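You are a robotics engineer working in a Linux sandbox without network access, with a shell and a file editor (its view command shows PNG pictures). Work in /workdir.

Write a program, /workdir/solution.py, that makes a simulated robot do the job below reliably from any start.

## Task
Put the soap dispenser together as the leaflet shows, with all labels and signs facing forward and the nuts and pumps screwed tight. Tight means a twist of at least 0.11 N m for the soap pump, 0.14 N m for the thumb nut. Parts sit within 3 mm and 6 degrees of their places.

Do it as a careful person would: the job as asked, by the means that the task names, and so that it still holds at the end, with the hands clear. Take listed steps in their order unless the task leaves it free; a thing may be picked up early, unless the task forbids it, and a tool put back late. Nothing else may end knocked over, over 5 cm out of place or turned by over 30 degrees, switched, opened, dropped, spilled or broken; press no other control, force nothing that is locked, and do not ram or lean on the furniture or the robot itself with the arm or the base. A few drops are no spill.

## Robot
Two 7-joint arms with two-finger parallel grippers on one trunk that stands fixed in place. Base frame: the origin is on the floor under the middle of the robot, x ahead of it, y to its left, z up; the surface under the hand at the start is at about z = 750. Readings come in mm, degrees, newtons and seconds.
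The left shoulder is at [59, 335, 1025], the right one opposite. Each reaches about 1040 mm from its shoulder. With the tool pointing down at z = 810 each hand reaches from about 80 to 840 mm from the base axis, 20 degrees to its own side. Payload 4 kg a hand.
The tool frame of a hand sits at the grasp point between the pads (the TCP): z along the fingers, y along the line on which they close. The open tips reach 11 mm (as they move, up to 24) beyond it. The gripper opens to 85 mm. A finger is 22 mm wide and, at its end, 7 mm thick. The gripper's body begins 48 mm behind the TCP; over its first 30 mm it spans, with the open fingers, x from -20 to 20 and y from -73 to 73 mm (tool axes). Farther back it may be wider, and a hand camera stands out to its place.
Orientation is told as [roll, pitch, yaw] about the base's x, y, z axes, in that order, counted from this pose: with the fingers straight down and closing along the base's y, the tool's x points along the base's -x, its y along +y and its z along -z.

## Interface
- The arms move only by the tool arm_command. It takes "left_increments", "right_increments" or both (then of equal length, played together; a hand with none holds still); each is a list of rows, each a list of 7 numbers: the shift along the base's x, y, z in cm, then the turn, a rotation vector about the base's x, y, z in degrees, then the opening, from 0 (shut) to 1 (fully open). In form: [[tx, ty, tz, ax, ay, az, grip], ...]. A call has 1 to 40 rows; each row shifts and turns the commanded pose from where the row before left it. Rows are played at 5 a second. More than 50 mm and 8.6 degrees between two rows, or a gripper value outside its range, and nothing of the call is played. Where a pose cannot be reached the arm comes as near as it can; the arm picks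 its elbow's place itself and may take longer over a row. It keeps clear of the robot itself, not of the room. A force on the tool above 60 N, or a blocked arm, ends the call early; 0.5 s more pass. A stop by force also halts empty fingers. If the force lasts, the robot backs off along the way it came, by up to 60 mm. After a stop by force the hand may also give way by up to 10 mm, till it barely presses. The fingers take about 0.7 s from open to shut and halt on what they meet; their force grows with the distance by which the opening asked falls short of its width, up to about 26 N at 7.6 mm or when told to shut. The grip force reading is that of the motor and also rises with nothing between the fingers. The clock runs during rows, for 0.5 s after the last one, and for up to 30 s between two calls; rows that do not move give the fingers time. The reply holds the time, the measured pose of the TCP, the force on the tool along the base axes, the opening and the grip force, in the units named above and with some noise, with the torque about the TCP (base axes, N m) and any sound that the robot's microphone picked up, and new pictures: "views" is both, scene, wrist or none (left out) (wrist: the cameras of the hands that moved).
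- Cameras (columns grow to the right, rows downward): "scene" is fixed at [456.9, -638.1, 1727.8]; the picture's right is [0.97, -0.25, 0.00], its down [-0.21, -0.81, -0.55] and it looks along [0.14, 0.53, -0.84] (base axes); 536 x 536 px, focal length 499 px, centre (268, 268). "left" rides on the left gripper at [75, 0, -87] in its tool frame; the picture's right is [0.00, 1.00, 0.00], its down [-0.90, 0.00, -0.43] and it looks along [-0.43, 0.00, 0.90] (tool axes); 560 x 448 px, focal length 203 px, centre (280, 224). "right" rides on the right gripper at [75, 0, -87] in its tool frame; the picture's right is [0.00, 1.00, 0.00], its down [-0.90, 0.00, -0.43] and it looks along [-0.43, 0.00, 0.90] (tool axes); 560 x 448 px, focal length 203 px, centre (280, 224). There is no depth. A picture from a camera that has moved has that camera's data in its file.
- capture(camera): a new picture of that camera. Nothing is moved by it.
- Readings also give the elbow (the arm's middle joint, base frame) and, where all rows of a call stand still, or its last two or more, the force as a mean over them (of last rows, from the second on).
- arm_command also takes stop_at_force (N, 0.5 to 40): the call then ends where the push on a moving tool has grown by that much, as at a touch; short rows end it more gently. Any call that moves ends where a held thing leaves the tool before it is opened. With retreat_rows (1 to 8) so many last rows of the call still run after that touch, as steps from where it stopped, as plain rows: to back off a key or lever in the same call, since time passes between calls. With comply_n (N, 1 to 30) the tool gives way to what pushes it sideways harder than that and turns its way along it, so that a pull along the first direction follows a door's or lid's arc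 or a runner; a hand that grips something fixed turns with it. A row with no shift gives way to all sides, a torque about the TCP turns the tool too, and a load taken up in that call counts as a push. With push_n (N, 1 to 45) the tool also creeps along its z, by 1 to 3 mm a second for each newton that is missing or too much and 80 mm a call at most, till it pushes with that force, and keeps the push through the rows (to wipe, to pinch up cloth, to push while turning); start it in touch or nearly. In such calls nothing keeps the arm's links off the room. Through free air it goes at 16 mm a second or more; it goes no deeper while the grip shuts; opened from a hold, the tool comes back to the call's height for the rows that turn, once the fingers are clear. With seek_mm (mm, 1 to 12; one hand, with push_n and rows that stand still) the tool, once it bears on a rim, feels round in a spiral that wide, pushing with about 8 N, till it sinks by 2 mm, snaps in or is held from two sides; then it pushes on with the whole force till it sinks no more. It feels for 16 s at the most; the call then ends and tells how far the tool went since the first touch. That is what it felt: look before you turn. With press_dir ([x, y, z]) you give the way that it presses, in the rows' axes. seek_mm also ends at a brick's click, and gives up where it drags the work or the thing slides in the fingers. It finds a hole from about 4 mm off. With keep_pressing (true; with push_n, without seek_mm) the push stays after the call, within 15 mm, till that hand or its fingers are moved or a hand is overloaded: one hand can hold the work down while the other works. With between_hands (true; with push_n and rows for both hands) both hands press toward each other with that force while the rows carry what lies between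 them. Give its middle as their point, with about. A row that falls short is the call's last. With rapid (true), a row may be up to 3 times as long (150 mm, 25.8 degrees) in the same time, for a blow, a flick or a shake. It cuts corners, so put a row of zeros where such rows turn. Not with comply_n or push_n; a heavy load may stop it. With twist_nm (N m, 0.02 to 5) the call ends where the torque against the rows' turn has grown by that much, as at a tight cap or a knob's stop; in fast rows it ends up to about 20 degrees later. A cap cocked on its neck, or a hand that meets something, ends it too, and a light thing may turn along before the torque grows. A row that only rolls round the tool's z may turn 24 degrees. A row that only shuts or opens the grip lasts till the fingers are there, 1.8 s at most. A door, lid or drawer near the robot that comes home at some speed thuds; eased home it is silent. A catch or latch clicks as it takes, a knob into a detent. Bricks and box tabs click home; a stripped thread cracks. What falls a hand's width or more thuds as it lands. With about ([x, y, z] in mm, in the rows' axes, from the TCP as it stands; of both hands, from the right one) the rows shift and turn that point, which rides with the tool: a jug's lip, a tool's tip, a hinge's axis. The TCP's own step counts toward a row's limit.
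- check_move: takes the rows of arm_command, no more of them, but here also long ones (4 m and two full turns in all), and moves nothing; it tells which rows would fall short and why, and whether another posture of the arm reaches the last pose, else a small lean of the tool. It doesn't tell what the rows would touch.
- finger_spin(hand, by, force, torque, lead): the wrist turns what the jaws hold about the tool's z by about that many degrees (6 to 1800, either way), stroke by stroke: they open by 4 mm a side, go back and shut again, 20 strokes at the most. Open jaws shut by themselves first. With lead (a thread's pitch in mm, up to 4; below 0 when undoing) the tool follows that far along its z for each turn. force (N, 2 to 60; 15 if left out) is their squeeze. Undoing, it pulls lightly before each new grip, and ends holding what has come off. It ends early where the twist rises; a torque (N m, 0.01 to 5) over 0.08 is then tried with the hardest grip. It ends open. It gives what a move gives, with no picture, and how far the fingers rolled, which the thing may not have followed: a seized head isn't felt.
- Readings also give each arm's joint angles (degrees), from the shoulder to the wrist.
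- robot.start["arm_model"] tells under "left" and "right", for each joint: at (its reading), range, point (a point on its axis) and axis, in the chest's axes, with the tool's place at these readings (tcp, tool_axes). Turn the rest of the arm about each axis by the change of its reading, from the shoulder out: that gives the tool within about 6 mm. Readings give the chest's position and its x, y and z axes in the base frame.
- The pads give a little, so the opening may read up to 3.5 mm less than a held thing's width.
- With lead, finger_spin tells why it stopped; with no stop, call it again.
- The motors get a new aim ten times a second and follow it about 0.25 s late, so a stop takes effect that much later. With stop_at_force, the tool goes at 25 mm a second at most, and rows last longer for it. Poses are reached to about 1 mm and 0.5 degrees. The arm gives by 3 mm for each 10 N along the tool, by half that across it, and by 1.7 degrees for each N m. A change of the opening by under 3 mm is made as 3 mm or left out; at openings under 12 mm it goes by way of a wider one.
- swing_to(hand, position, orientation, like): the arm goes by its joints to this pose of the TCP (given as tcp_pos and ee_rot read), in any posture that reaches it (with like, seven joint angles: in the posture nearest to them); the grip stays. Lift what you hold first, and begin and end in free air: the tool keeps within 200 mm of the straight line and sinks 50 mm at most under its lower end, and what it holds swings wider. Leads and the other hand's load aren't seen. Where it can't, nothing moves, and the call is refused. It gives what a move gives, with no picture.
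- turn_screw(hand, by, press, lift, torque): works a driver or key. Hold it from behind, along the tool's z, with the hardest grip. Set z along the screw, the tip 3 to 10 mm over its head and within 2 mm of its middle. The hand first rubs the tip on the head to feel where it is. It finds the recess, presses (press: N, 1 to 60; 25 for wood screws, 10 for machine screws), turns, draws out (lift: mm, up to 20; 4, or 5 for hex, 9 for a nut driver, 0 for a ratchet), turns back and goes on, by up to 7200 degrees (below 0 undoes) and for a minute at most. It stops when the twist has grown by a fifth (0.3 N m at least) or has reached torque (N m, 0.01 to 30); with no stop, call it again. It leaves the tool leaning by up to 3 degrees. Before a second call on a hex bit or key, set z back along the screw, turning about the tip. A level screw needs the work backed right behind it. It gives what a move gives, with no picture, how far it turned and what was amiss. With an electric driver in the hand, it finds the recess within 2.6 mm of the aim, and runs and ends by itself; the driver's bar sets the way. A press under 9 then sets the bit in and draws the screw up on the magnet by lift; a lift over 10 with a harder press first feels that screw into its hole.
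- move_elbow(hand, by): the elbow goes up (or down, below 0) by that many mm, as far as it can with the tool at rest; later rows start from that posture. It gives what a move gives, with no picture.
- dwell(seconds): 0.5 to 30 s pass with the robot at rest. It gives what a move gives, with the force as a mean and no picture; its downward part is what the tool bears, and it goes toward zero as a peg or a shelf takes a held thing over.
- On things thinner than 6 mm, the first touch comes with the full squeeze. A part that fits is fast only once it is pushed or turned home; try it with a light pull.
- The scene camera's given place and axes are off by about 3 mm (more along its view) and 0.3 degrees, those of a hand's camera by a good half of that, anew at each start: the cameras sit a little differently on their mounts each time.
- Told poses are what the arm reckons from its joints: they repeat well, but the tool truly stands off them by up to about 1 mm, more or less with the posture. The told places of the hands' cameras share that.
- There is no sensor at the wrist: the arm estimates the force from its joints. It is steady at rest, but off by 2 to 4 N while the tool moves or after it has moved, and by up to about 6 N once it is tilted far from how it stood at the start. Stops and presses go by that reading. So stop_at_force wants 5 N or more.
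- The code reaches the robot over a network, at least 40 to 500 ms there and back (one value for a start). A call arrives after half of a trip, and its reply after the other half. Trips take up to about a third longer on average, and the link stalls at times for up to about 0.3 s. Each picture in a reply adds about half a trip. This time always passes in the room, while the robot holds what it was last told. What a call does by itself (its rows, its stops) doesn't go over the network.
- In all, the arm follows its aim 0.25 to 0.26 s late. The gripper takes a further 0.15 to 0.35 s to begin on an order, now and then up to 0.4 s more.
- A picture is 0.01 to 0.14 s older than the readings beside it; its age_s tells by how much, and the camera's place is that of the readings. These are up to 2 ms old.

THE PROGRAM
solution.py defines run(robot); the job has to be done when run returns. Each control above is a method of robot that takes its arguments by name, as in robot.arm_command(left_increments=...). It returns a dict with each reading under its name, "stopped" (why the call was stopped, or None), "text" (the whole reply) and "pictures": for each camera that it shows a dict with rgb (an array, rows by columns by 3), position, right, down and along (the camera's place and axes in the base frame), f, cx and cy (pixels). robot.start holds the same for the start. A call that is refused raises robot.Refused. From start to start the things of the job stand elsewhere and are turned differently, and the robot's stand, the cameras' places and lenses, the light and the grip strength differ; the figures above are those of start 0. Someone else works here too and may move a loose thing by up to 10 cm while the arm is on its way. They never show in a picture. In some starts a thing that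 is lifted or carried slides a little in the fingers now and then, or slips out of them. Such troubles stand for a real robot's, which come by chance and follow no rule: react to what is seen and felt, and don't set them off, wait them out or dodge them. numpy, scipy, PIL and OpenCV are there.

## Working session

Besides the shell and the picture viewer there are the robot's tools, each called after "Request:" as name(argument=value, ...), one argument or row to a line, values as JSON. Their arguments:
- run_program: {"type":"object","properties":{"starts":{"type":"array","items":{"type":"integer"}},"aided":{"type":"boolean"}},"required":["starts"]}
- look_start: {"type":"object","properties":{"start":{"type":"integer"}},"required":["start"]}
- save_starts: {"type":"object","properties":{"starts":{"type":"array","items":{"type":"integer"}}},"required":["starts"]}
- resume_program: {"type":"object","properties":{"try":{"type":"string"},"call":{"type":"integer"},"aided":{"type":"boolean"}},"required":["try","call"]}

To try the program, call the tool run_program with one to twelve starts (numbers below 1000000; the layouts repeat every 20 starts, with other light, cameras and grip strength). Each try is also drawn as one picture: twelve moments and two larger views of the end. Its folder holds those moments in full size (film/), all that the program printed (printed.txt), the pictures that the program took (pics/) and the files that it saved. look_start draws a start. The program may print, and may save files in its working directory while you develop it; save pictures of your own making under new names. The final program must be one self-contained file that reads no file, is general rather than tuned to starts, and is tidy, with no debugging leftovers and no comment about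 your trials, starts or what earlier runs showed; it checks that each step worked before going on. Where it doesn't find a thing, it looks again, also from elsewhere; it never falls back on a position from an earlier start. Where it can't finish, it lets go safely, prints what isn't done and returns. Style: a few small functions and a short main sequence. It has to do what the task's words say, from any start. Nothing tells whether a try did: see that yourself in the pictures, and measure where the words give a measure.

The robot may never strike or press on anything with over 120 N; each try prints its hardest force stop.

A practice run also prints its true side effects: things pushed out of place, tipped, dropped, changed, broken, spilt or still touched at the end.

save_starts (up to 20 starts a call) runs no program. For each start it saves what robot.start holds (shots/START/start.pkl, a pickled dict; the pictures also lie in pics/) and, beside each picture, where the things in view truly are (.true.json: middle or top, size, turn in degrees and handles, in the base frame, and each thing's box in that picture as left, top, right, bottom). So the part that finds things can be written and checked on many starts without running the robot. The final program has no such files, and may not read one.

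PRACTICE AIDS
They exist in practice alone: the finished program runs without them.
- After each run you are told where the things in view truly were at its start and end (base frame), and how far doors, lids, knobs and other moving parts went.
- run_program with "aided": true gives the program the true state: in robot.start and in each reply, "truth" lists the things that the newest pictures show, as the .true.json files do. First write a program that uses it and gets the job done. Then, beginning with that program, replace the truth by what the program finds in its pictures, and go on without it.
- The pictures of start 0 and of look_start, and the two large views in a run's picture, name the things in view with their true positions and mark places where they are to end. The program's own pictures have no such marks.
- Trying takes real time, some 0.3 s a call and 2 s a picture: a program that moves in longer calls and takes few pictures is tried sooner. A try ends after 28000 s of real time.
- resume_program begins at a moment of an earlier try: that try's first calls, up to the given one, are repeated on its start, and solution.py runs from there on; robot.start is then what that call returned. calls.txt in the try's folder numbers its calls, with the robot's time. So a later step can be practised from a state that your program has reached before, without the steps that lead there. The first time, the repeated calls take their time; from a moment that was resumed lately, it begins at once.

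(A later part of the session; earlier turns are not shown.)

Request:
run_program(
  starts=[80,81,82,83,84,85,86,87,88,89,90,91],
  aided=true,
)

```text
start 80: the program ran to its end; ended at 2316 s after 924 calls; force stops 0; side effects: none; picture: runs/049_start80/film.png
truly, at the start (base frame, mm): dispenser stand middle [540.0, -50.0, 817.0], turned -131.0 degrees; shampoo refill middle [605.0, 151.0, 825.0], turned -177.0 degrees; shampoo sign middle [530.0, 220.0, 772.0], turned -90.0 degrees; conditioner refill middle [645.0, 298.0, 825.0], turned -95.0 degrees; conditioner sign middle [530.0, 148.0, 772.0], turned -90.0 degrees; body wash refill middle [665.0, 220.0, 825.0], turned -87.0 degrees; body wash sign middle [530.0, 292.0, 772.0], turned -90.0 degrees; lock plate middle [720.0, -95.0, 774.0], turned -90.0 degrees; soap pump middle [640.0, -319.0, 842.0], turned -90.0 degrees; soap pump middle [640.0, -389.0, 842.0], turned -90.0 degrees; soap pump middle [639.0, -459.0, 842.0], turned -90.0 degrees; thumb nut middle [700.0, -515.0, 761.0], turned 26.0 degrees; thumb nut middle [575.0, -324.0, 765.0], turned 157.0 degrees; refill board middle [605.0, 220.0, 758.0], turned -90.0 degrees
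truly, at the end (base frame, mm): dispenser stand middle [540.0, -50.0, 817.0], turned -131.0 degrees; shampoo refill middle [598.0, -7.0, 829.0], turned -133.0 degrees; shampoo sign middle [560.0, 26.0, 776.0], turned -132.0 degrees; conditioner refill middle [551.0, -60.0, 829.0], turned -133.0 degrees; conditioner sign middle [513.0, -25.0, 776.0], turned -131.0 degrees; body wash refill middle [505.0, -112.0, 829.0], turned -133.0 degrees; body wash sign middle [468.0, -79.0, 776.0], turned -131.0 degrees; lock plate middle [552.0, -59.0, 872.0], turned -132.0 degrees; soap pump middle [592.0, -2.0, 855.0], turned -133.0 degrees; soap pump middle [499.0, -107.0, 855.0], turned -130.0 degrees; soap pump middle [545.0, -55.0, 855.0], turned -132.0 degrees; thumb nut middle [469.0, -154.0, 883.0], turned -73.0 degrees; thumb nut middle [634.0, 34.0, 883.0], turned -167.0 degrees; pump board middle [608.0, -389.0, 809.0], turned -90.0 degrees
right thumb nut: the right thumb nut has been moved
The dispenser is complete.

start 81: the program ran to its end; ended at 2001 s after 773 calls; force stops 0; side effects: none; picture: runs/049_start81/film.png
truly, at the start (base frame, mm): dispenser stand middle [470.0, -117.0, 817.0], turned 92.0 degrees; shampoo refill middle [533.0, 130.0, 825.0], turned -83.0 degrees; shampoo sign middle [427.0, 207.0, 772.0], turned -89.0 degrees; conditioner refill middle [541.0, 287.0, 825.0], turned -94.0 degrees; conditioner sign middle [428.0, 135.0, 772.0], turned -89.0 degrees; body wash refill middle [562.0, 209.0, 825.0], turned -86.0 degrees; body wash sign middle [426.0, 279.0, 772.0], turned -89.0 degrees; lock plate middle [600.0, -83.0, 774.0], turned -83.0 degrees; soap pump middle [543.0, -345.0, 842.0], turned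 -99.0 degrees; soap pump middle [533.0, -414.0, 842.0], turned -99.0 degrees; soap pump middle [522.0, -483.0, 842.0], turned -99.0 degrees; thumb nut middle [582.0, -524.0, 765.0], turned 60.0 degrees; thumb nut middle [417.0, -482.0, 765.0], turned 130.0 degrees; pump board middle [501.0, -409.0, 809.0], turned -99.0 degrees; refill board middle [502.0, 208.0, 758.0], turned -89.0 degrees; plate rest middle [600.0, -83.0, 760.0], turned -83.0 degrees
truly, at the end (base frame, mm): dispenser stand middle [470.0, -117.0, 817.0], turned 92.0 degrees; shampoo refill middle [457.0, -187.0, 829.0], turned 90.0 degrees; shampoo sign middle [509.0, -186.0, 776.0], turned 92.0 degrees; conditioner refill middle [455.0, -117.0, 829.0], turned 90.0 degrees; conditioner sign middle [506.0, -116.0, 776.0], turned 92.0 degrees; body wash refill middle [453.0, -47.0, 829.0], turned 90.0 degrees; body wash sign middle [505.0, -45.0, 776.0], turned 92.0 degrees; lock plate middle [455.0, -118.0, 872.0], turned -89.0 degrees; soap pump middle [461.0, -47.0, 855.0], turned 92.0 degrees; soap pump middle [465.0, -187.0, 855.0], turned 92.0 degrees; soap pump middle [463.0, -117.0, 855.0], turned 93.0 degrees; thumb nut middle [452.0, 8.0, 883.0], turned -129.0 degrees; thumb nut middle [459.0, -242.0, 883.0], turned 161.0 degrees; pump board middle [501.0, -409.0, 809.0], turned -99.0 degrees
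The dispenser is complete.

start 82: the program ran to its end; ended at 2526 s after 943 calls; force stops 0; side effects: none; picture: runs/049_start82/film.png
truly, at the start (base frame, mm): dispenser stand middle [407.0, -11.0, 817.0], turned -103.0 degrees; shampoo refill middle [484.0, 214.0, 825.0], turned 97.0 degrees; shampoo sign middle [380.0, 320.0, 772.0], turned -90.0 degrees; conditioner refill middle [495.0, 398.0, 825.0], turned -95.0 degrees; conditioner sign middle [380.0, 248.0, 772.0], turned -90.0 degrees; body wash refill middle [632.0, 275.0, 774.0], turned -18.0 degrees; body wash sign middle [380.0, 392.0, 772.0], turned -90.0 degrees; lock plate middle [549.0, -4.0, 774.0], turned -96.0 degrees; soap pump middle [509.0, -251.0, 842.0], turned -92.0 degrees; soap pump middle [506.0, -321.0, 842.0], turned -92.0 degrees; soap pump middle [504.0, -391.0, 842.0], turned -92.0 degrees; thumb nut middle [305.0, -388.0, 757.0], turned -42.0 degrees; thumb nut middle [565.0, -267.0, 765.0], turned -155.0 degrees; refill board middle [455.0, 320.0, 758.0], turned -90.0 degrees; pump board middle [474.0, -320.0, 809.0], turned -92.0 degrees; plate rest middle [549.0, -4.0, 760.0], turned -96.0 degrees
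truly, at the end (base frame, mm): dispenser stand middle [407.0, -10.0, 817.0], turned -103.0 degrees; shampoo refill middle [437.0, 55.0, 829.0], turned -104.0 degrees; shampoo sign middle [387.0, 67.0, 776.0], turned -103.0 degrees; conditioner refill middle [421.0, -13.0, 829.0], turned -104.0 degrees; conditioner sign middle [371.0, -2.0, 776.0], turned -103.0 degrees; body wash refill middle [406.0, -82.0, 829.0], turned -104.0 degrees; body wash sign middle [357.0, -70.0, 776.0], turned -103.0 degrees; lock plate middle [422.0, -13.0, 872.0], turned -103.0 degrees; soap pump middle [429.0, 57.0, 855.0], turned -102.0 degrees; soap pump middle [398.0, -80.0, 855.0], turned -102.0 degrees; soap pump middle [413.0, -12.0, 855.0], turned -102.0 degrees; thumb nut middle [394.0, -135.0, 883.0], turned -48.0 degrees; pump board middle [474.0, -320.0, 809.0], turned -92.0 degrees; refill board middle [455.0, 320.0, 758.0], turned -90.0 degrees
body wash refill: it slipped out of the fingers
body wash refill: it slipped out of the fingers
shampoo sign: it slipped out of the fingers
The dispenser is complete.

start 83: the program ran to its end; ended at 2254 s after 904 calls; force stops 0; side effects: none; picture: runs/049_start83/film.png
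truly, at the start (base frame, mm): dispenser stand middle [377.0, -69.0, 817.0], turned -123.0 degrees; shampoo refill middle [435.0, 199.0, 825.0], turned 74.0 degrees; shampoo sign middle [380.0, 220.0, 772.0], turned -90.0 degrees; conditioner refill middle [495.0, 298.0, 825.0], turned -95.0 degrees; conditioner sign middle [380.0, 148.0, 772.0], turned -90.0 degrees; body wash refill middle [515.0, 220.0, 825.0], turned -87.0 degrees; body wash sign middle [380.0, 292.0, 772.0], turned -90.0 degrees; lock plate middle [565.0, -89.0, 774.0], turned -87.0 degrees; soap pump middle [508.0, -306.0, 842.0], turned -96.0 degrees; soap pump middle [501.0, -375.0, 842.0], turned -96.0 degrees; soap pump middle [495.0, -445.0, 842.0], turned -96.0 degrees; thumb nut middle [369.0, -470.0, 765.0], turned -142.0 degrees; thumb nut middle [346.0, -393.0, 757.0], turned -119.0 degrees; pump board middle [470.0, -372.0, 809.0], turned -96.0 degrees; refill board middle [455.0, 220.0, 758.0], turned -90.0 degrees; dispenser leaflet middle [755.0, -184.0, 883.0], turned -98.0 degrees
truly, at the end (base frame, mm): dispenser stand middle [377.0, -68.0, 817.0], turned -123.0 degrees; shampoo refill middle [428.0, -18.0, 829.0], turned -125.0 degrees; shampoo sign middle [385.0, 10.0, 776.0], turned -123.0 degrees; conditioner refill middle [389.0, -77.0, 829.0], turned -124.0 degrees; conditioner sign middle [347.0, -48.0, 776.0], turned -123.0 degrees; body wash refill middle [351.0, -135.0, 829.0], turned -125.0 degrees; body wash sign middle [308.0, -108.0, 776.0], turned -124.0 degrees; lock plate middle [389.0, -77.0, 872.0], turned -123.0 degrees; soap pump middle [421.0, -14.0, 855.0], turned -122.0 degrees; soap pump middle [383.0, -72.0, 855.0], turned -124.0 degrees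; soap pump middle [344.0, -131.0, 855.0], turned -122.0 degrees; thumb nut middle [321.0, -181.0, 883.0], turned -97.0 degrees; pump board middle [470.0, -372.0, 809.0], turned -96.0 degrees
The dispenser is complete.

start 84: the program ran to its end; ended at 2496 s after 897 calls; force stops 0; side effects: none; picture: runs/049_start84/film.png
truly, at the start (base frame, mm): dispenser stand middle [430.0, 54.0, 817.0], turned -112.0 degrees; shampoo refill middle [560.0, 167.0, 779.0], turned -177.0 degrees; shampoo sign middle [430.0, 370.0, 772.0], turned -90.0 degrees; conditioner refill middle [545.0, 448.0, 825.0], turned -95.0 degrees; conditioner sign middle [430.0, 298.0, 772.0], turned -90.0 degrees; body wash refill middle [565.0, 370.0, 825.0], turned -87.0 degrees; body wash sign middle [430.0, 442.0, 772.0], turned -90.0 degrees; lock plate middle [634.0, 59.0, 774.0], turned -90.0 degrees; soap pump middle [459.0, -161.0, 842.0], turned -90.0 degrees; soap pump middle [458.0, -231.0, 842.0], turned -90.0 degrees; soap pump middle [458.0, -301.0, 842.0], turned -90.0 degrees; thumb nut middle [456.0, -370.0, 757.0], turned 76.0 degrees; thumb nut middle [408.0, -369.0, 757.0], turned 0.0 degrees; refill board middle [505.0, 370.0, 758.0], turned -90.0 degrees; pump board middle [426.0, -231.0, 809.0], turned -90.0 degrees; plate rest middle [634.0, 59.0, 760.0], turned -90.0 degrees
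truly, at the end (base frame, mm): dispenser stand middle [431.0, 55.0, 817.0], turned -112.0 degrees; shampoo refill middle [472.0, 114.0, 829.0], turned -113.0 degrees; shampoo sign middle [424.0, 133.0, 776.0], turned -112.0 degrees; conditioner refill middle [445.0, 49.0, 829.0], turned -113.0 degrees; conditioner sign middle [398.0, 69.0, 776.0], turned -112.0 degrees; body wash refill middle [419.0, -16.0, 829.0], turned -114.0 degrees; body wash sign middle [372.0, 3.0, 776.0], turned -112.0 degrees; lock plate middle [446.0, 48.0, 872.0], turned -112.0 degrees; soap pump middle [464.0, 117.0, 855.0], turned -112.0 degrees; soap pump middle [411.0, -13.0, 855.0], turned -112.0 degrees; soap pump middle [438.0, 52.0, 855.0], turned -113.0 degrees; thumb nut middle [398.0, -67.0, 883.0], turned -135.0 degrees; refill board middle [505.0, 370.0, 758.0], turned -90.0 degrees; pump board middle [426.0, -231.0, 809.0], turned -90.0 degrees
shampoo refill: the shampoo refill has been moved
shampoo refill: the shampoo refill has been moved
shampoo refill: the fingers met something
The dispenser is complete.

start 85: the program ran to its end; ended at 2148 s after 881 calls; force stops 0; side effects: none; picture: runs/049_start85/film.png
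truly, at the start (base frame, mm): dispenser stand middle [449.0, -37.0, 817.0], turned -81.0 degrees; shampoo refill middle [474.0, 162.0, 825.0], turned 81.0 degrees; shampoo sign middle [430.0, 270.0, 772.0], turned -90.0 degrees; conditioner refill middle [545.0, 348.0, 825.0], turned -95.0 degrees; conditioner sign middle [430.0, 198.0, 772.0], turned -90.0 degrees; body wash refill middle [565.0, 270.0, 825.0], turned -87.0 degrees; body wash sign middle [430.0, 342.0, 772.0], turned -90.0 degrees; lock plate middle [616.0, -18.0, 774.0], turned -80.0 degrees; soap pump middle [526.0, -306.0, 842.0], turned -82.0 degrees; soap pump middle [536.0, -375.0, 842.0], turned -82.0 degrees; soap pump middle [546.0, -445.0, 842.0], turned -82.0 degrees; thumb nut middle [440.0, -473.0, 765.0], turned 37.0 degrees; thumb nut middle [500.0, -238.0, 757.0], turned -119.0 degrees; pump board middle [504.0, -380.0, 809.0], turned -82.0 degrees; refill board middle [505.0, 270.0, 758.0], turned -90.0 degrees
truly, at the end (base frame, mm): dispenser stand middle [450.0, -37.0, 817.0], turned -81.0 degrees; shampoo refill middle [454.0, 35.0, 829.0], turned -83.0 degrees; shampoo sign middle [404.0, 28.0, 776.0], turned -81.0 degrees; conditioner refill middle [464.0, -34.0, 829.0], turned -82.0 degrees; conditioner sign middle [414.0, -42.0, 776.0], turned -82.0 degrees; body wash refill middle [475.0, -104.0, 829.0], turned -82.0 degrees; body wash sign middle [425.0, -111.0, 776.0], turned -81.0 degrees; lock plate middle [465.0, -35.0, 872.0], turned -81.0 degrees; soap pump middle [446.0, 34.0, 855.0], turned -81.0 degrees; soap pump middle [467.0, -105.0, 855.0], turned -80.0 degrees; soap pump middle [456.0, -35.0, 855.0], turned -83.0 degrees; thumb nut middle [445.0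, 89.0, 883.0], turned 82.0 degrees; thumb nut middle [484.0, -158.0, 883.0], turned -121.0 degrees; pump board middle [504.0, -380.0, 809.0], turned -82.0 degrees; refill board middle [505.0, 270.0, 758.0], turned -90.0 degrees
The dispenser is complete.

start 86: the program ran to its end; ended at 2153 s after 861 calls; force stops 0; side effects: none; picture: runs/049_start86/film.png
truly, at the start (base frame, mm): dispenser stand middle [427.0, -35.0, 817.0], turned -135.0 degrees; shampoo refill middle [543.0, 128.0, 774.0], turned 178.0 degrees; shampoo sign middle [430.0, 320.0, 772.0], turned -90.0 degrees; conditioner refill middle [545.0, 398.0, 825.0], turned -95.0 degrees; conditioner sign middle [430.0, 248.0, 772.0], turned -90.0 degrees; body wash refill middle [565.0, 320.0, 825.0], turned -87.0 degrees; body wash sign middle [430.0, 392.0, 772.0], turned -90.0 degrees; lock plate middle [628.0, -22.0, 774.0], turned -92.0 degrees; soap pump middle [530.0, -237.0, 842.0], turned -89.0 degrees; soap pump middle [532.0, -307.0, 842.0], turned -89.0 degrees; soap pump middle [533.0, -377.0, 842.0], turned -89.0 degrees; thumb nut middle [614.0, -331.0, 757.0], turned 27.0 degrees; thumb nut middle [631.0, -262.0, 757.0], turned 38.0 degrees; pump board middle [500.0, -308.0, 809.0], turned -89.0 degrees; refill board middle [505.0, 320.0, 758.0], turned -90.0 degrees; plate rest middle [628.0, -21.0, 760.0], turned -92.0 degrees
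truly, at the end (base frame, mm): dispenser stand middle [427.0, -35.0, 817.0], turned -135.0 degrees; shampoo refill middle [487.0, 4.0, 829.0], turned -136.0 degrees; shampoo sign middle [451.0, 40.0, 776.0], turned -135.0 degrees; conditioner refill middle [438.0, -46.0, 829.0], turned -136.0 degrees; conditioner sign middle [402.0, -10.0, 776.0], turned -135.0 degrees; body wash refill middle [388.0, -95.0, 829.0], turned -136.0 degrees; body wash sign middle [352.0, -58.0, 776.0], turned -135.0 degrees; lock plate middle [437.0, -47.0, 872.0], turned -135.0 degrees; soap pump middle [481.0, 9.0, 855.0], turned -135.0 degrees; soap pump middle [432.0, -40.0, 855.0], turned -134.0 degrees; soap pump middle [382.0, -90.0, 855.0], turned -134.0 degrees; thumb nut middle [349.0, -134.0, 883.0], turned 62.0 degrees; thumb nut middle [526.0, 43.0, 883.0], turned 71.0 degrees; pump board middle [499.0, -307.0, 809.0], turned -89.0 degrees; refill board middle [505.0, 320.0, 758.0], turned -90.0 degrees
The dispenser is complete.

start 87: the program ran to its end; ended at 2139 s after 793 calls; force stops 0; side effects: none; picture: runs/049_start87/film.png
truly, at the start (base frame, mm): dispenser stand middle [406.0, -62.0, 817.0], turned 96.0 degrees; shampoo refill middle [471.0, 170.0, 825.0], turned -169.0 degrees; shampoo sign middle [330.0, 270.0, 772.0], turned -90.0 degrees; conditioner refill middle [445.0, 348.0, 825.0], turned -95.0 degrees; conditioner sign middle [330.0, 198.0, 772.0], turned -90.0 degrees; body wash refill middle [465.0, 270.0, 825.0], turned -87.0 degrees; body wash sign middle [330.0, 342.0, 772.0], turned -90.0 degrees; lock plate middle [520.0, -45.0, 774.0], turned -90.0 degrees; soap pump middle [469.0, -295.0, 842.0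], turned -80.0 degrees; soap pump middle [482.0, -364.0, 842.0], turned -80.0 degrees; soap pump middle [494.0, -432.0, 842.0], turned -80.0 degrees; thumb nut middle [404.0, -360.0, 765.0], turned 137.0 degrees; thumb nut middle [414.0, -470.0, 765.0], turned 156.0 degrees; pump board middle [450.0, -369.0, 809.0], turned -80.0 degrees; dispenser leaflet middle [714.0, -118.0, 883.0], turned -80.0 degrees; refill board middle [405.0, 270.0, 758.0], turned -90.0 degrees
truly, at the end (base frame, mm): dispenser stand middle [405.0, -63.0, 817.0], turned 96.0 degrees; shampoo refill middle [397.0, -134.0, 829.0], turned 94.0 degrees; shampoo sign middle [448.0, -128.0, 776.0], turned 95.0 degrees; conditioner refill middle [390.0, -64.0, 829.0], turned 94.0 degrees; conditioner sign middle [441.0, -59.0, 776.0], turned 96.0 degrees; body wash refill middle [383.0, 6.0, 829.0], turned 94.0 degrees; body wash sign middle [434.0, 10.0, 776.0], turned 95.0 degrees; lock plate middle [391.0, -64.0, 872.0], turned -85.0 degrees; soap pump middle [405.0, -133.0, 855.0], turned 96.0 degrees; soap pump middle [391.0, 6.0, 855.0], turned 96.0 degrees; soap pump middle [398.0, -63.0, 855.0], turned 96.0 degrees; thumb nut middle [378.0, 60.0, 883.0], turned -53.0 degrees; thumb nut middle [402.0, -188.0, 883.0], turned -169.0 degrees; pump board middle [450.0, -369.0, 809.0], turned -80.0 degrees; refill board middle [405.0, 270.0, 758.0], turned -90.0 degrees
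The dispenser is complete.

start 88: the program ran to its end; ended at 2074 s after 807 calls; force stops 0; side effects: none; picture: runs/049_start88/film.png
truly, at the start (base frame, mm): dispenser stand middle [453.0, -29.0, 817.0], turned 100.0 degrees; shampoo refill middle [585.0, 193.0, 825.0], turned 130.0 degrees; shampoo sign middle [430.0, 270.0, 772.0], turned -90.0 degrees; conditioner refill middle [545.0, 348.0, 825.0], turned -95.0 degrees; conditioner sign middle [430.0, 198.0, 772.0], turned -90.0 degrees; body wash refill middle [565.0, 270.0, 825.0], turned -87.0 degrees; body wash sign middle [430.0, 342.0, 772.0], turned -90.0 degrees; lock plate middle [605.0, -13.0, 774.0], turned -77.0 degrees; soap pump middle [565.0, -295.0, 842.0], turned -103.0 degrees; soap pump middle [549.0, -364.0, 842.0], turned -103.0 degrees; soap pump middle [533.0, -432.0, 842.0], turned -103.0 degrees; thumb nut middle [447.0, -294.0, 765.0], turned -6.0 degrees; thumb nut middle [410.0, -421.0, 765.0], turned 3.0 degrees; pump board middle [518.0, -356.0, 809.0], turned -103.0 degrees; refill board middle [505.0, 270.0, 758.0], turned -90.0 degrees
truly, at the end (base frame, mm): dispenser stand middle [452.0, -29.0, 817.0], turned 99.0 degrees; shampoo refill middle [448.0, -100.0, 829.0], turned 98.0 degrees; shampoo sign middle [499.0, -92.0, 776.0], turned 99.0 degrees; conditioner refill middle [437.0, -31.0, 829.0], turned 98.0 degrees; conditioner sign middle [487.0, -22.0, 776.0], turned 99.0 degrees; body wash refill middle [426.0, 38.0, 829.0], turned 98.0 degrees; body wash sign middle [476.0, 47.0, 776.0], turned 99.0 degrees; lock plate middle [437.0, -30.0, 872.0], turned -81.0 degrees; soap pump middle [456.0, -99.0, 855.0], turned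 99.0 degrees; soap pump middle [445.0, -30.0, 855.0], turned 100.0 degrees; soap pump middle [434.0, 39.0, 855.0], turned 99.0 degrees; thumb nut middle [417.0, 92.0, 883.0], turned 39.0 degrees; thumb nut middle [457.0, -154.0, 883.0], turned 49.0 degrees; pump board middle [518.0, -356.0, 809.0], turned -103.0 degrees; refill board middle [505.0, 270.0, 758.0], turned -90.0 degrees
The dispenser is complete.

start 89: the program ran to its end; ended at 2383 s after 962 calls; force stops 0; side effects: none; picture: runs/049_start89/film.png
truly, at the start (base frame, mm): dispenser stand middle [488.0, -113.0, 817.0], turned 61.0 degrees; shampoo refill middle [541.0, 178.0, 825.0], turned 117.0 degrees; shampoo sign middle [480.0, 170.0, 772.0], turned -90.0 degrees; conditioner refill middle [717.0, 132.0, 817.0], turned 87.0 degrees; conditioner sign middle [480.0, 98.0, 772.0], turned -90.0 degrees; body wash refill middle [615.0, 170.0, 825.0], turned -87.0 degrees; body wash sign middle [480.0, 242.0, 772.0], turned -90.0 degrees; lock plate middle [660.0, -142.0, 774.0], turned -90.0 degrees; soap pump middle [622.0, -356.0, 842.0], turned -95.0 degrees; soap pump middle [616.0, -425.0, 842.0], turned -95.0 degrees; soap pump middle [611.0, -495.0, 842.0], turned -95.0 degrees; thumb nut middle [447.0, -341.0, 757.0], turned 10.0 degrees; thumb nut middle [450.0, -414.0, 757.0], turned -53.0 degrees; pump board middle [584.0, -423.0, 809.0], turned -95.0 degrees; refill board middle [555.0, 170.0, 758.0], turned -90.0 degrees; plate rest middle [660.0, -142.0, 760.0], turned -90.0 degrees
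truly, at the end (base frame, mm): dispenser stand middle [487.0, -113.0, 817.0], turned 61.0 degrees; shampoo refill middle [439.0, -166.0, 829.0], turned 60.0 degrees; shampoo sign middle [484.0, -191.0, 776.0], turned 61.0 degrees; conditioner refill middle [473.0, -105.0, 829.0], turned 59.0 degrees; conditioner sign middle [518.0, -129.0, 776.0], turned 61.0 degrees; body wash refill middle [508.0, -44.0, 829.0], turned 59.0 degrees; body wash sign middle [553.0, -69.0, 776.0], turned 61.0 degrees; lock plate middle [473.0, -105.0, 872.0], turned -119.0 degrees; soap pump middle [446.0, -170.0, 855.0], turned 62.0 degrees; soap pump middle [515.0, -48.0, 855.0], turned 61.0 degrees; soap pump middle [480.0, -109.0, 855.0], turned 60.0 degrees; thumb nut middle [412.0, -214.0, 883.0], turned 12.0 degrees; pump board middle [584.0, -423.0, 809.0], turned -95.0 degrees
body wash refill: it slipped out of the fingers
The dispenser is complete.

start 90: the program ran to its end; ended at 1705 s after 512 calls; force stops 0; side effects: none; picture: runs/049_start90/film.png
truly, at the start (base frame, mm): dispenser stand middle [387.0, -97.0, 817.0], turned -89.0 degrees; shampoo refill middle [447.0, 132.0, 825.0], turned -164.0 degrees; shampoo sign middle [380.0, 220.0, 772.0], turned -90.0 degrees; conditioner refill middle [495.0, 298.0, 825.0], turned -95.0 degrees; conditioner sign middle [380.0, 148.0, 772.0], turned -90.0 degrees; body wash refill middle [515.0, 220.0, 825.0], turned -87.0 degrees; body wash sign middle [380.0, 292.0, 772.0], turned -90.0 degrees; lock plate middle [539.0, -58.0, 774.0], turned -91.0 degrees; soap pump middle [487.0, -335.0, 842.0], turned -90.0 degrees; soap pump middle [487.0, -405.0, 842.0], turned -90.0 degrees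; soap pump middle [487.0, -475.0, 842.0], turned -90.0 degrees; thumb nut middle [510.0, -286.0, 762.0], turned 179.0 degrees; thumb nut middle [357.0, -281.0, 761.0], turned -173.0 degrees; pump board middle [455.0, -405.0, 809.0], turned -90.0 degrees; refill board middle [455.0, 220.0, 758.0], turned -90.0 degrees; plate rest middle [539.0, -58.0, 760.0], turned -91.0 degrees
truly, at the end (base frame, mm): dispenser stand middle [387.0, -97.0, 817.0], turned -89.0 degrees; shampoo refill middle [401.0, -27.0, 829.0], turned -88.0 degrees; shampoo sign middle [380.0, 220.0, 772.0], turned -90.0 degrees; conditioner refill middle [403.0, -97.0, 829.0], turned -88.0 degrees; conditioner sign middle [380.0, 148.0, 772.0], turned -90.0 degrees; body wash refill middle [405.0, -167.0, 829.0], turned -88.0 degrees; body wash sign middle [380.0, 292.0, 772.0], turned -90.0 degrees; lock plate middle [403.0, -97.0, 872.0], turned -88.0 degrees; soap pump middle [476.0, -338.0, 842.0], turned -85.0 degrees; soap pump middle [479.0, -408.0, 842.0], turned -87.0 degrees; soap pump middle [483.0, -477.0, 842.0], turned -87.0 degrees; thumb nut middle [464.0, -366.0, 769.0], turned -105.0 degrees; thumb nut middle [469.0, -424.0, 765.0], turned -156.0 degrees; pump board middle [448.0, -408.0, 809.0], turned -88.0 degrees
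left thumb nut: the left thumb nut is not where it was
left thumb nut: there is no room to take it
left thumb nut: there is no room to take it
right thumb nut: it slipped out of the fingers
right thumb nut: there is no room to take it
right thumb nut: there is no room to take it
left thumb nut: there is no room to take it
left thumb nut: there is no room to take it
left thumb nut: there is no room to take it
right thumb nut: there is no room to take it
right thumb nut: there is no room to take it
right thumb nut: there is no room to take it
left thumb nut: there is no room to take it
left thumb nut: there is no room to take it
left thumb nut: there is no room to take it
right thumb nut: there is no room to take it
right thumb nut: there is no room to take it
right thumb nut: there is no room to take it
left thumb nut: there is no room to take it
left thumb nut: there is no room to take it
left thumb nut: there is no room to take it
right thumb nut: there is no room to take it
right thumb nut: there is no room to take it
right thumb nut: there is no room to take it
Not done: left thumb nut, right thumb nut, shampoo pump, conditioner pump, body wash pump, shampoo sign, conditioner sign, body wash sign

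start 91: the program ran to its end; ended at 2172 s after 819 calls; force stops 0; side effects: none; picture: runs/049_start91/film.png
truly, at the start (base frame, mm): dispenser stand middle [330.0, -76.0, 817.0], turned -138.0 degrees; shampoo refill middle [392.0, 215.0, 825.0], turned 68.0 degrees; shampoo sign middle [330.0, 220.0, 772.0], turned -90.0 degrees; conditioner refill middle [445.0, 298.0, 825.0], turned -95.0 degrees; conditioner sign middle [330.0, 148.0, 772.0], turned -90.0 degrees; body wash refill middle [465.0, 220.0, 825.0], turned -87.0 degrees; body wash sign middle [330.0, 292.0, 772.0], turned -90.0 degrees; lock plate middle [520.0, -95.0, 774.0], turned -90.0 degrees; soap pump middle [477.0, -322.0, 842.0], turned -103.0 degrees; soap pump middle [462.0, -391.0, 842.0], turned -103.0 degrees; soap pump middle [446.0, -459.0, 842.0], turned -103.0 degrees; thumb nut middle [276.0, -298.0, 757.0], turned -115.0 degrees; thumb nut middle [423.0, -316.0, 765.0], turned -93.0 degrees; refill board middle [405.0, 220.0, 758.0], turned -90.0 degrees; pump board middle [431.0, -384.0, 809.0], turned -103.0 degrees; plate rest middle [520.0, -95.0, 760.0], turned -90.0 degrees
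truly, at the end (base frame, mm): dispenser stand middle [330.0, -76.0, 817.0], turned -138.0 degrees; shampoo refill middle [392.0, -40.0, 829.0], turned -139.0 degrees; shampoo sign middle [358.0, -2.0, 776.0], turned -138.0 degrees; conditioner refill middle [340.0, -87.0, 829.0], turned -139.0 degrees; conditioner sign middle [307.0, -49.0, 776.0], turned -138.0 degrees; body wash refill middle [288.0, -134.0, 829.0], turned -140.0 degrees; body wash sign middle [254.0, -95.0, 776.0], turned -138.0 degrees; lock plate middle [340.0, -86.0, 872.0], turned -138.0 degrees; soap pump middle [387.0, -34.0, 855.0], turned -138.0 degrees; soap pump middle [283.0, -128.0, 855.0], turned -137.0 degrees; soap pump middle [335.0, -81.0, 855.0], turned -138.0 degrees; thumb nut middle [434.0, -3.0, 883.0], turned 9.0 degrees; thumb nut middle [247.0, -170.0, 883.0], turned -145.0 degrees; pump board middle [431.0, -384.0, 809.0], turned -103.0 degrees
The dispenser is complete.
```

```bash
cd /workdir; awk '/===== left thumb nut/{p=1} p' runs/049_start90/debug.txt | grep -v "IN_PLACE\|changed by as much\|unwind\|  ->\|find \(stand\|refill\|leaflet\|.* sign\|.* pump \)\|orient .* \(sign\|pump\)" | head -120 | cut -c1-190
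```

```text
[183 492s] ===== left thumb nut
[185 500s]  look r 381.8,-336.2,974.3 lean 0,-0 yaw 113 roll -68/-76
[187 507s]  look r 303.1,-255.4,974.2 lean 0,-0 yaw -28 roll 137/125
[187 507s]   find left thumb nut 2 v True q 0.77/0.77 n1 356.9,-275.1,760.0 y5.9 t90.0 ERR [ 0.6 -1.1 -1. ] y179 T86 0.2s
[187 507s]   orient left thumb nut False 82 77 77 71 m 0 0 0 2 357.9,-287.5,760.1 y-176.6 t90.0 ERR [ 0.5  0.5 -0.9] y-4 T86
[189 513s]  look r 400.2,-242.8,975.4 lean 0,-0 yaw -138 roll 24/19
[189 513s]   find left thumb nut 3 v True q 0.85/0.85 n1 358.0,-287.7,760.5 y-175.5 t90.0 ERR [ 0.4  0.3 -0.5] y-2 T86 0.1s
[189 513s]   orient left thumb nut True 85 84 79 78 m 2 0 0 2 2 357.9,-287.7,760.5 y-176.2 t90.0 ERR [ 0.5  0.3 -0.5] y-3 T86
[189 513s] PLAN left thumb nut right grip [  0.   19.8   9.  -90.    0.   90. ] to pump board 74.0,-60.0,14.3 y-90.0 t35.0 rolls 58 155 1.4s
[192 521s]  look r 356.6,-278.7,973.6 lean 0,0 yaw -86 roll 82/74
[192 521s]   find left thumb nut 1 v True q 0.77/0.77 n1 357.7,-287.4,760.8 y-176.0 t90.0 ERR [ 0.2  0.6 -0.2] y-3 T86 0.1s
[195 530s]  look r 356.4,-278.5,809.4 lean 0,0 yaw -86 roll 69/65
[195 530s]   find left thumb nut 2 v True q 0.79/0.79 n1 357.6,-287.4,760.6 y-175.2 t83.2 ERR [-0.   0.5  0.4] y-2 T86 0.1s
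[198 535s]  picked left thumb nut r 356.3,-281.0,787.9 lean 7,-0 yaw -85 roll 78/86 gap 22.0
[201 540s]  look r 395.5,-489.4,973.4 lean 55,-0 yaw -90 roll 134/144 held ERR [ 0.6 -0.8  0.3] y-19 T38
[201 540s]   find pump board 1 v True q 0.84/0.84 n1 456.0,-405.2,750.0 y-90.0 t0.0 ERR [ 1.  -0.2 -0. ] y-0 T0 0.0s
[205 552s]  look r 395.8,-489.7,793.9 lean 55,-1 yaw -90 roll 142/154 held ERR [-0.1 -1.  -0.1] y-19 T37
[205 552s]   find pump board 2 v True q 0.78/0.78 n1 455.9,-405.3,750.0 y-90.2 t0.0 ERR [ 0.9 -0.3  0. ] y-0 T0 0.1s
[205 552s]  insert goal 395.7,-489.8,782.1 aim err [-0.1  0.1 -0.8] [ 0.2 -0.  -0.3]
[206 554s]  inserted True [ 0.4  0.1 -0. ] [ 0.2  0.  -0.2]
[206 554s]  let go r 396.1,-489.7,782.1 lean 55,-1 yaw -90 roll 143/155 382.9,-0.0,14.3 y-91.9 t34.8
[211 566s]  look r 370.8,-530.1,975.4 lean 0,-0 yaw 67 roll -75/-89
[213 573s]  look r 378.3,-417.9,975.3 lean -0,0 yaw -74 roll 118/112
[213 573s]   find pump board 2 v True q 0.80/0.80 n1 455.7,-404.4,750.0 y-90.1 t0.0 ERR [0.7 0.6 0. ] y-0 T0 0.1s
[213 573s]   find left thumb nut 2 v True q 0.85/0.85 n1 396.4,-480.9,759.3 y179.9 t0.0 ERR [0.4 0.1 1.3] y-23 T0 0.2s
[213 573s]   orient left thumb nut True 87 87 84 72 m 0 0 -8 396.5,-481.0,758.4 y-179.6 t0.0 ERR [ 0.5 -0.   0.4] y-23 T0
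[213 573s] PLAN left thumb nut right grip [ -0.    0.   26.8  -0.   -0.  -50. ] to stand -125.0,16.0,132.5 y0.0 t0.0 rolls -43 -13 2.0s
[216 583s]  look r 395.8,-482.0,973.6 lean -0,0 yaw 130 roll -22/-34
[216 583s]   find left thumb nut 1 v True q 0.84/0.84 n1 396.4,-481.1,758.5 y-179.4 t0.0 ERR [ 0.4 -0.1  0.5] y-22 T0 0.1s
[219 593s]  look r 395.9,-482.2,809.0 lean 0,0 yaw 131 roll -20/-41
[219 593s]   find left thumb nut 2 v False q 0.29/0.29 n13 396.4,-481.1,758.5 y-179.4 t0.0 ERR [-78.6 -59.1   0.5] y-21 T0 1.3s
[219 593s] TROUBLE the left thumb nut is not where it was @ home_in<approach<pick<advance<persist<assemble
[222 599s]  look r 371.9,-536.0,974.7 lean -0,0 yaw 66 roll -74/-89
[224 606s]  look r 380.6,-424.4,974.5 lean -0,0 yaw -74 roll 120/113
[224 606s]   find pump board 2 v True q 0.78/0.78 n1 455.7,-404.5,750.0 y-90.1 t0.0 ERR [0.7 0.5 0. ] y-0 T0 0.1s
[224 606s]   find left thumb nut 2 v True q -0.00/0.88 n13 475.1,-422.0,758.2 y0.2 t0.0 ERR [0.1 0.  0.2] y158 T0 1.5s
[224 606s]   orient left thumb nut True 88 88 81 70 m 0 0 -7 475.2,-422.0,758.1 y0.3 t0.0 ERR [0.2 0.  0.1] y158 T0
[224 606s] DRAG left thumb nut 475.2,-422.0,758.1 y0.3 t0.0
[224 606s] TROUBLE there is no room to take it @ drag<advance<persist<assemble<run<run
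[226 625s]  look r 456.2,-478.8,974.3 lean 0,-0 yaw 73 roll -78/-94
[228 632s]  look r 449.6,-367.1,973.8 lean -0,0 yaw -67 roll 110/109
[228 632s]   find pump board 2 v True q 0.82/0.82 n1 455.6,-404.4,750.0 y-90.0 t0.0 ERR [0.6 0.6 0. ] y-0 T0 0.1s
[228 632s]   find left thumb nut 2 v True q 0.84/0.84 n1 475.3,-422.3,757.8 y0.5 t0.0 ERR [ 0.3 -0.3 -0.2] y159 T0 0.1s
[228 632s]   orient left thumb nut True 85 84 80 72 m 0 0 -7 475.3,-422.3,757.7 y0.1 t0.0 ERR [ 0.3 -0.3 -0.3] y158 T0
[228 632s] DRAG left thumb nut 475.3,-422.3,757.7 y0.1 t0.0
[228 632s] TROUBLE there is no room to take it @ drag<advance<persist<assemble<run<run
[228 632s] ===== done left thumb nut False
[228 632s] ===== right thumb nut
[230 645s]  look r 474.4,-237.9,974.8 lean 0,0 yaw -51 roll 105/108
[232 649s]  look r 568.6,-266.0,974.2 lean -0,-0 yaw -161 roll 11/5
[232 649s]   find pump board 2 v True q 0.76/0.76 n1 455.3,-405.0,750.0 y-90.0 t0.0 ERR [0.3 0.  0. ] y0 T0 0.1s
[232 649s]   find right thumb nut 2 v True q 0.64/0.64 n1 510.9,-285.5,756.6 y-0.2 t0.0 ERR [ 0.9 -0.5  1.6] y-179 T27 0.1s
[232 649s]   orient right thumb nut False 64 64 63 63 m 0 0 -1 2 0 510.5,-285.5,755.6 y-0.3 t0.0 ERR [ 0.5 -0.5  0.6] y-179 T27
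[235 660s]  look r 533.2,-229.1,835.1 lean -0,-0 yaw -111 roll 47/47
[235 660s]   find pump board 3 v True q 0.76/0.76 n1 455.2,-404.9,750.0 y-90.0 t0.0 ERR [0.2 0.1 0. ] y0 T0 0.1s
[235 660s]   find right thumb nut 3 v True q 0.62/0.62 n1 510.5,-285.7,755.5 y-0.4 t0.0 ERR [ 0.5 -0.7  0.5] y-179 T27 0.1s
[235 660s]   orient right thumb nut False 62 62 61 59 m 0 0 -4 -3 0 510.4,-285.7,755.3 y-0.6 t0.0 ERR [ 0.4 -0.7  0.3] y-180 T27
[239 671s]  look r 563.5,-316.5,891.4 lean -0,0 yaw 149 roll -28/-41
[239 671s]   find pump board 4 v True q 0.76/0.76 n1 455.0,-404.8,750.0 y-90.0 t0.0 ERR [0.  0.2 0. ] y-0 T0 0.1s
[239 671s]   find right thumb nut 4 v True q 0.65/0.65 n1 510.3,-286.1,755.2 y-0.6 t0.0 ERR [ 0.3 -1.1  0.2] y-180 T27 0.1s
[239 671s]   orient right thumb nut False 66 65 62 61 m 0 0 1 -3 0 510.3,-286.0,755.2 y0.0 t0.0 ERR [ 0.3 -1.   0.2] y-179 T27
[243 684s]  look r 455.1,-268.5,918.7 lean -0,-0 yaw -16 roll 137/145
[243 684s]   find pump board 5 v True q 0.74/0.74 n1 455.2,-404.5,750.0 y-90.1 t0.0 ERR [0.2 0.5 0. ] y-0 T0 0.1s
[243 684s]   find right thumb nut 5 v True q 0.65/0.65 n1 510.2,-286.1,754.9 y0.1 t0.0 ERR [ 0.2 -1.1 -0.1] y-179 T27 0.1s
[243 684s]   orient right thumb nut False 65 65 62 60 m 0 0 -1 -4 -4 510.2,-286.0,754.9 y0.1 t0.0 ERR [ 0.2 -1.  -0.1] y-179 T27
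[247 699s]  look r 569.6,-266.1,835.2 lean -0,0 yaw -161 roll 10/3
[247 699s]   find pump board 6 v True q 0.75/0.75 n1 455.3,-404.4,750.0 y-90.1 t0.0 ERR [0.3 0.6 0. ] y-0 T0 0.2s
[247 699s]   find right thumb nut 6 v True q 0.66/0.66 n1 510.1,-285.8,755.1 y-0.2 t0.0 ERR [ 0.1 -0.8  0.1] y-179 T27 0.2s
[247 699s]   orient right thumb nut False 66 65 61 59 m 0 0 1 -4 -4 510.1,-285.8,755.1 y-0.6 t0.0 ERR [ 0.1 -0.8  0.1] y-180 T27
[247 699s] PLAN right thumb nut right grip [   2.3    6.4   28.8  -28.2   10.3 -110. ] to stand 125.0,16.0,132.5 y90.0 t0.0 rolls 28 23 3.4s
[251 712s]  look r 512.7,-279.9,975.3 lean -28,11 yaw -111 roll 41/38
[251 712s]   find right thumb nut 1 v True q 0.54/0.61 n13 508.9,-287.5,749.5 y0.1 t0.0 ERR [-1.1 -2.5 -5.5] y-179 T27 0.9s
[254 722s]  look r 511.2,-281.2,803.9 lean -28,10 yaw -110 roll 32/29
[254 722s]   find right thumb nut 2 v True q 0.49/0.49 n13 509.2,-287.0,751.9 y0.7 t0.0 ERR [-0.8 -2.  -3.1] y-178 T27 1.3s
[257 728s]  picked right thumb nut r 511.1,-280.5,788.3 lean -28,10 yaw -109 roll 31/28 gap 22.0
[258 730s]    > arm_command r stopped in row 3 (right hand): the held thing left the tool; the commanded pose is now the measured  [511.5, -280.3, 894.1] F [-3.0, 0.5, -2.2] [-0.23, -0.53, 0
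[258 730s] TROUBLE it slipped out of the fingers @ read<play<follow<rise<look_from<home_in<put<advance
[258 730s]  let go r 511.5,-280.3,894.1 lean -28,10 yaw -109 roll 37/34 None
[261 734s] SURVEY
[265 742s]  look l 449.8,120.0,1059.2 lean -0,0 yaw 90 roll -58/-55
[267 746s]  look l 539.8,260.7,1060.5 lean -0,-0 yaw 180 roll 5/14
[269 750s]  look l 449.2,330.5,1060.7 lean -0,0 yaw -90 roll 84/97
[273 758s]  look r 448.9,-120.4,1060.5 lean -0,0 yaw -90 roll 57/55
[275 762s]  look r 539.5,-259.6,1060.6 lean -0,-0 yaw -180 roll -6/-14
[277 766s]  look r 449.0,-330.3,1060.7 lean -0,-0 yaw 90 roll -85/-97
[277 766s]   find pump board 6 v True q 0.80/0.80 n1 449.1,-407.5,750.0 y-87.5 t0.0 ERR [1.1 0.5 0. ] y1 T0 0.1s
[277 766s]   find left thumb nut 6 v True q 0.86/0.86 n1 469.5,-424.1,757.5 y2.9 t0.0 ERR [ 0.5 -0.1 -0.5] y159 T0 0.3s
[277 766s]   find right thumb nut 6 v True q 0.00/0.82 n14 507.9,-278.0,749.3 y-0.3 t0.0 ERR [ 0.9  1.  -0.7] y173 T0 2.5s
[277 766s]   orient left thumb nut True 88 88 87 68 m 0 0 -7 469.4,-424.1,757.5 y0.4 t0.0 ERR [ 0.4 -0.1 -0.5] y156 T0
[277 766s]   orient right thumb nut True 87 87 80 71 m 0 0 -7 507.9,-278.0,749.1 y-0.3 t0.0 ERR [ 0.9  1.  -0.9] y173 T0
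[279 783s]  look r 508.4,-338.3,975.4 lean -0,-0 yaw 91 roll -79/-96
[281 791s]  look r 468.9,-232.2,975.8 lean -0,-0 yaw -50 roll 107/109
[281 791s]   find right thumb nut 2 v True q 0.75/0.75 n1 507.9,-278.4,749.1 y0.1 t0.0 ERR [ 0.9  0.6 -0.9] y173 T0 0.1s
[281 791s]   orient right thumb nut True 77 77 74 64 m 0 0 -8 507.9,-278.4,749.1 y0.5 t0.0 ERR [ 0.9  0.6 -0.9] y174 T0
[281 791s] PLAN right thumb nut left grip [  1.2   6.7  28.8 -29.5   5.2  80. ] to stand 125.0,16.0,132.5 y90.0 t0.0 rolls -71 -66 2.4s
[286 806s]  look l 507.4,-271.3,974.5 lean -30,5 yaw 80 roll -55/-59
[286 806s]   find right thumb nut 1 v True q 0.83/0.83 n1 506.5,-276.8,749.1 y1.6 t0.0 ERR [-0.5  2.2 -0.9] y175 T0 0.1s
[289 816s]  look l 507.7,-269.9,803.3 lean -30,4 yaw 82 roll -62/-68
[289 816s]   find right thumb nut 2 v True q 0.81/0.81 n1 506.6,-277.2,748.4 y5.2 t0.0 ERR [-0.4  1.8 -1.6] y178 T0 0.1s
[292 821s]  picked right thumb nut l 506.9,-270.4,784.1 lean -30,2 yaw 85 roll -59/-66 gap 21.6
[295 825s]  look l 407.5,-213.5,978.0 lean -29,4 yaw 81 roll -54/-60 held ERR [-0.4  1.4 -2.8] y179 T0
[298 830s]  look l 407.4,-214.5,924.3 lean -29,4 yaw 81 roll -56/-64 held ERR [-0.5  1.4 -2.5] y178 T0
[298 830s]  insert goal 407.6,-213.8,911.3 aim err [-0.1 -0.6  0.2] [ 0.1 -0.1 -0.1]
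[299 833s]  inserted True [-0.1 -0.3  0.1] [ 0.1 -0.1 -0.2]
[299 833s]  let go l 407.5,-214.1,911.4 lean -29,4 yaw 81 roll -57/-66 125.3,15.9,132.6 y89.8 t0.1
[300 834s]    > arm_command l  heard: thud [407.5, -214.2, 911.4] F [-2.9, 0.6, 1.7] [-0.04, -0.33, 0.38] gap 32.4
[306 846s]  look r 414.8,-279.8,976.5 lean 0,-0 yaw 99 roll -86/-98
[308 853s]  look r 361.7,-181.0,974.5 lean 0,-0 yaw -41 roll 107/103
[308 853s]   find right thumb nut 2 v True q 0.00/0.55 n13 468.5,-368.7,757.9 y-0.5 t0.0 ERR [ 4.5 -2.7 -4.1] y105 T86 1.1s
[308 853s]   orient right thumb nut False 62 61 57 56 m 0 0 4 1 -2 472.4,-370.4,765.7 y-116.4 t90.0 ERR [ 2.1 -1.3 -3.3] y-11 T86
[310 858s]  look r 418.2,-162.8,960.2 lean -0,0 yaw -101 roll 49/45
[310 858s]   find right thumb nut 3 v True q 0.64/0.64 n1 472.3,-370.3,765.9 y-115.8 t90.0 ERR [ 2.  -1.2 -3.1] y-11 T86 0.1s
[310 858s]   orient right thumb nut False 67 65 64 62 m 0 0 -3 0 0 472.0,-370.2,766.1 y-118.6 t90.0 ERR [ 1.9 -0.9 -2.9] y-14 T86
[312 865s]  look r 381.1,-275.4,960.8 lean 0,0 yaw 64 roll -122/-136
[312 865s]   find right thumb nut 4 v True q 0.61/0.61 n1 472.6,-369.1,766.9 y-115.2 t90.0 ERR [ 2.2 -0.1 -2.1] y-10 T86 0.1s
[312 865s]   orient right thumb nut False 65 63 63 61 m 0 0 2 -4 -4 471.4,-368.9,766.6 y-117.8 t81.1 ERR [ 1.3  0.3 -1.3] y-13 T86
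[314 876s]  look r 348.5,-216.3,960.9 lean 0,-0 yaw -6 roll 150/143
[314 876s]   find right thumb nut 5 v True q 0.63/0.63 n1 471.4,-368.8,766.6 y-117.1 t80.6 ERR [ 1.2  0.3 -1.2] y-12 T86 0.1s
[314 876s]   orient right thumb nut False 65 63 63 60 m 0 0 2 -4 -4 471.4,-368.8,766.7 y-116.9 t80.6 ERR [ 1.2  0.3 -1.2] y-12 T86
[314 876s] DRAG right thumb nut 471.4,-368.8,766.7 y-116.9 t80.6
```

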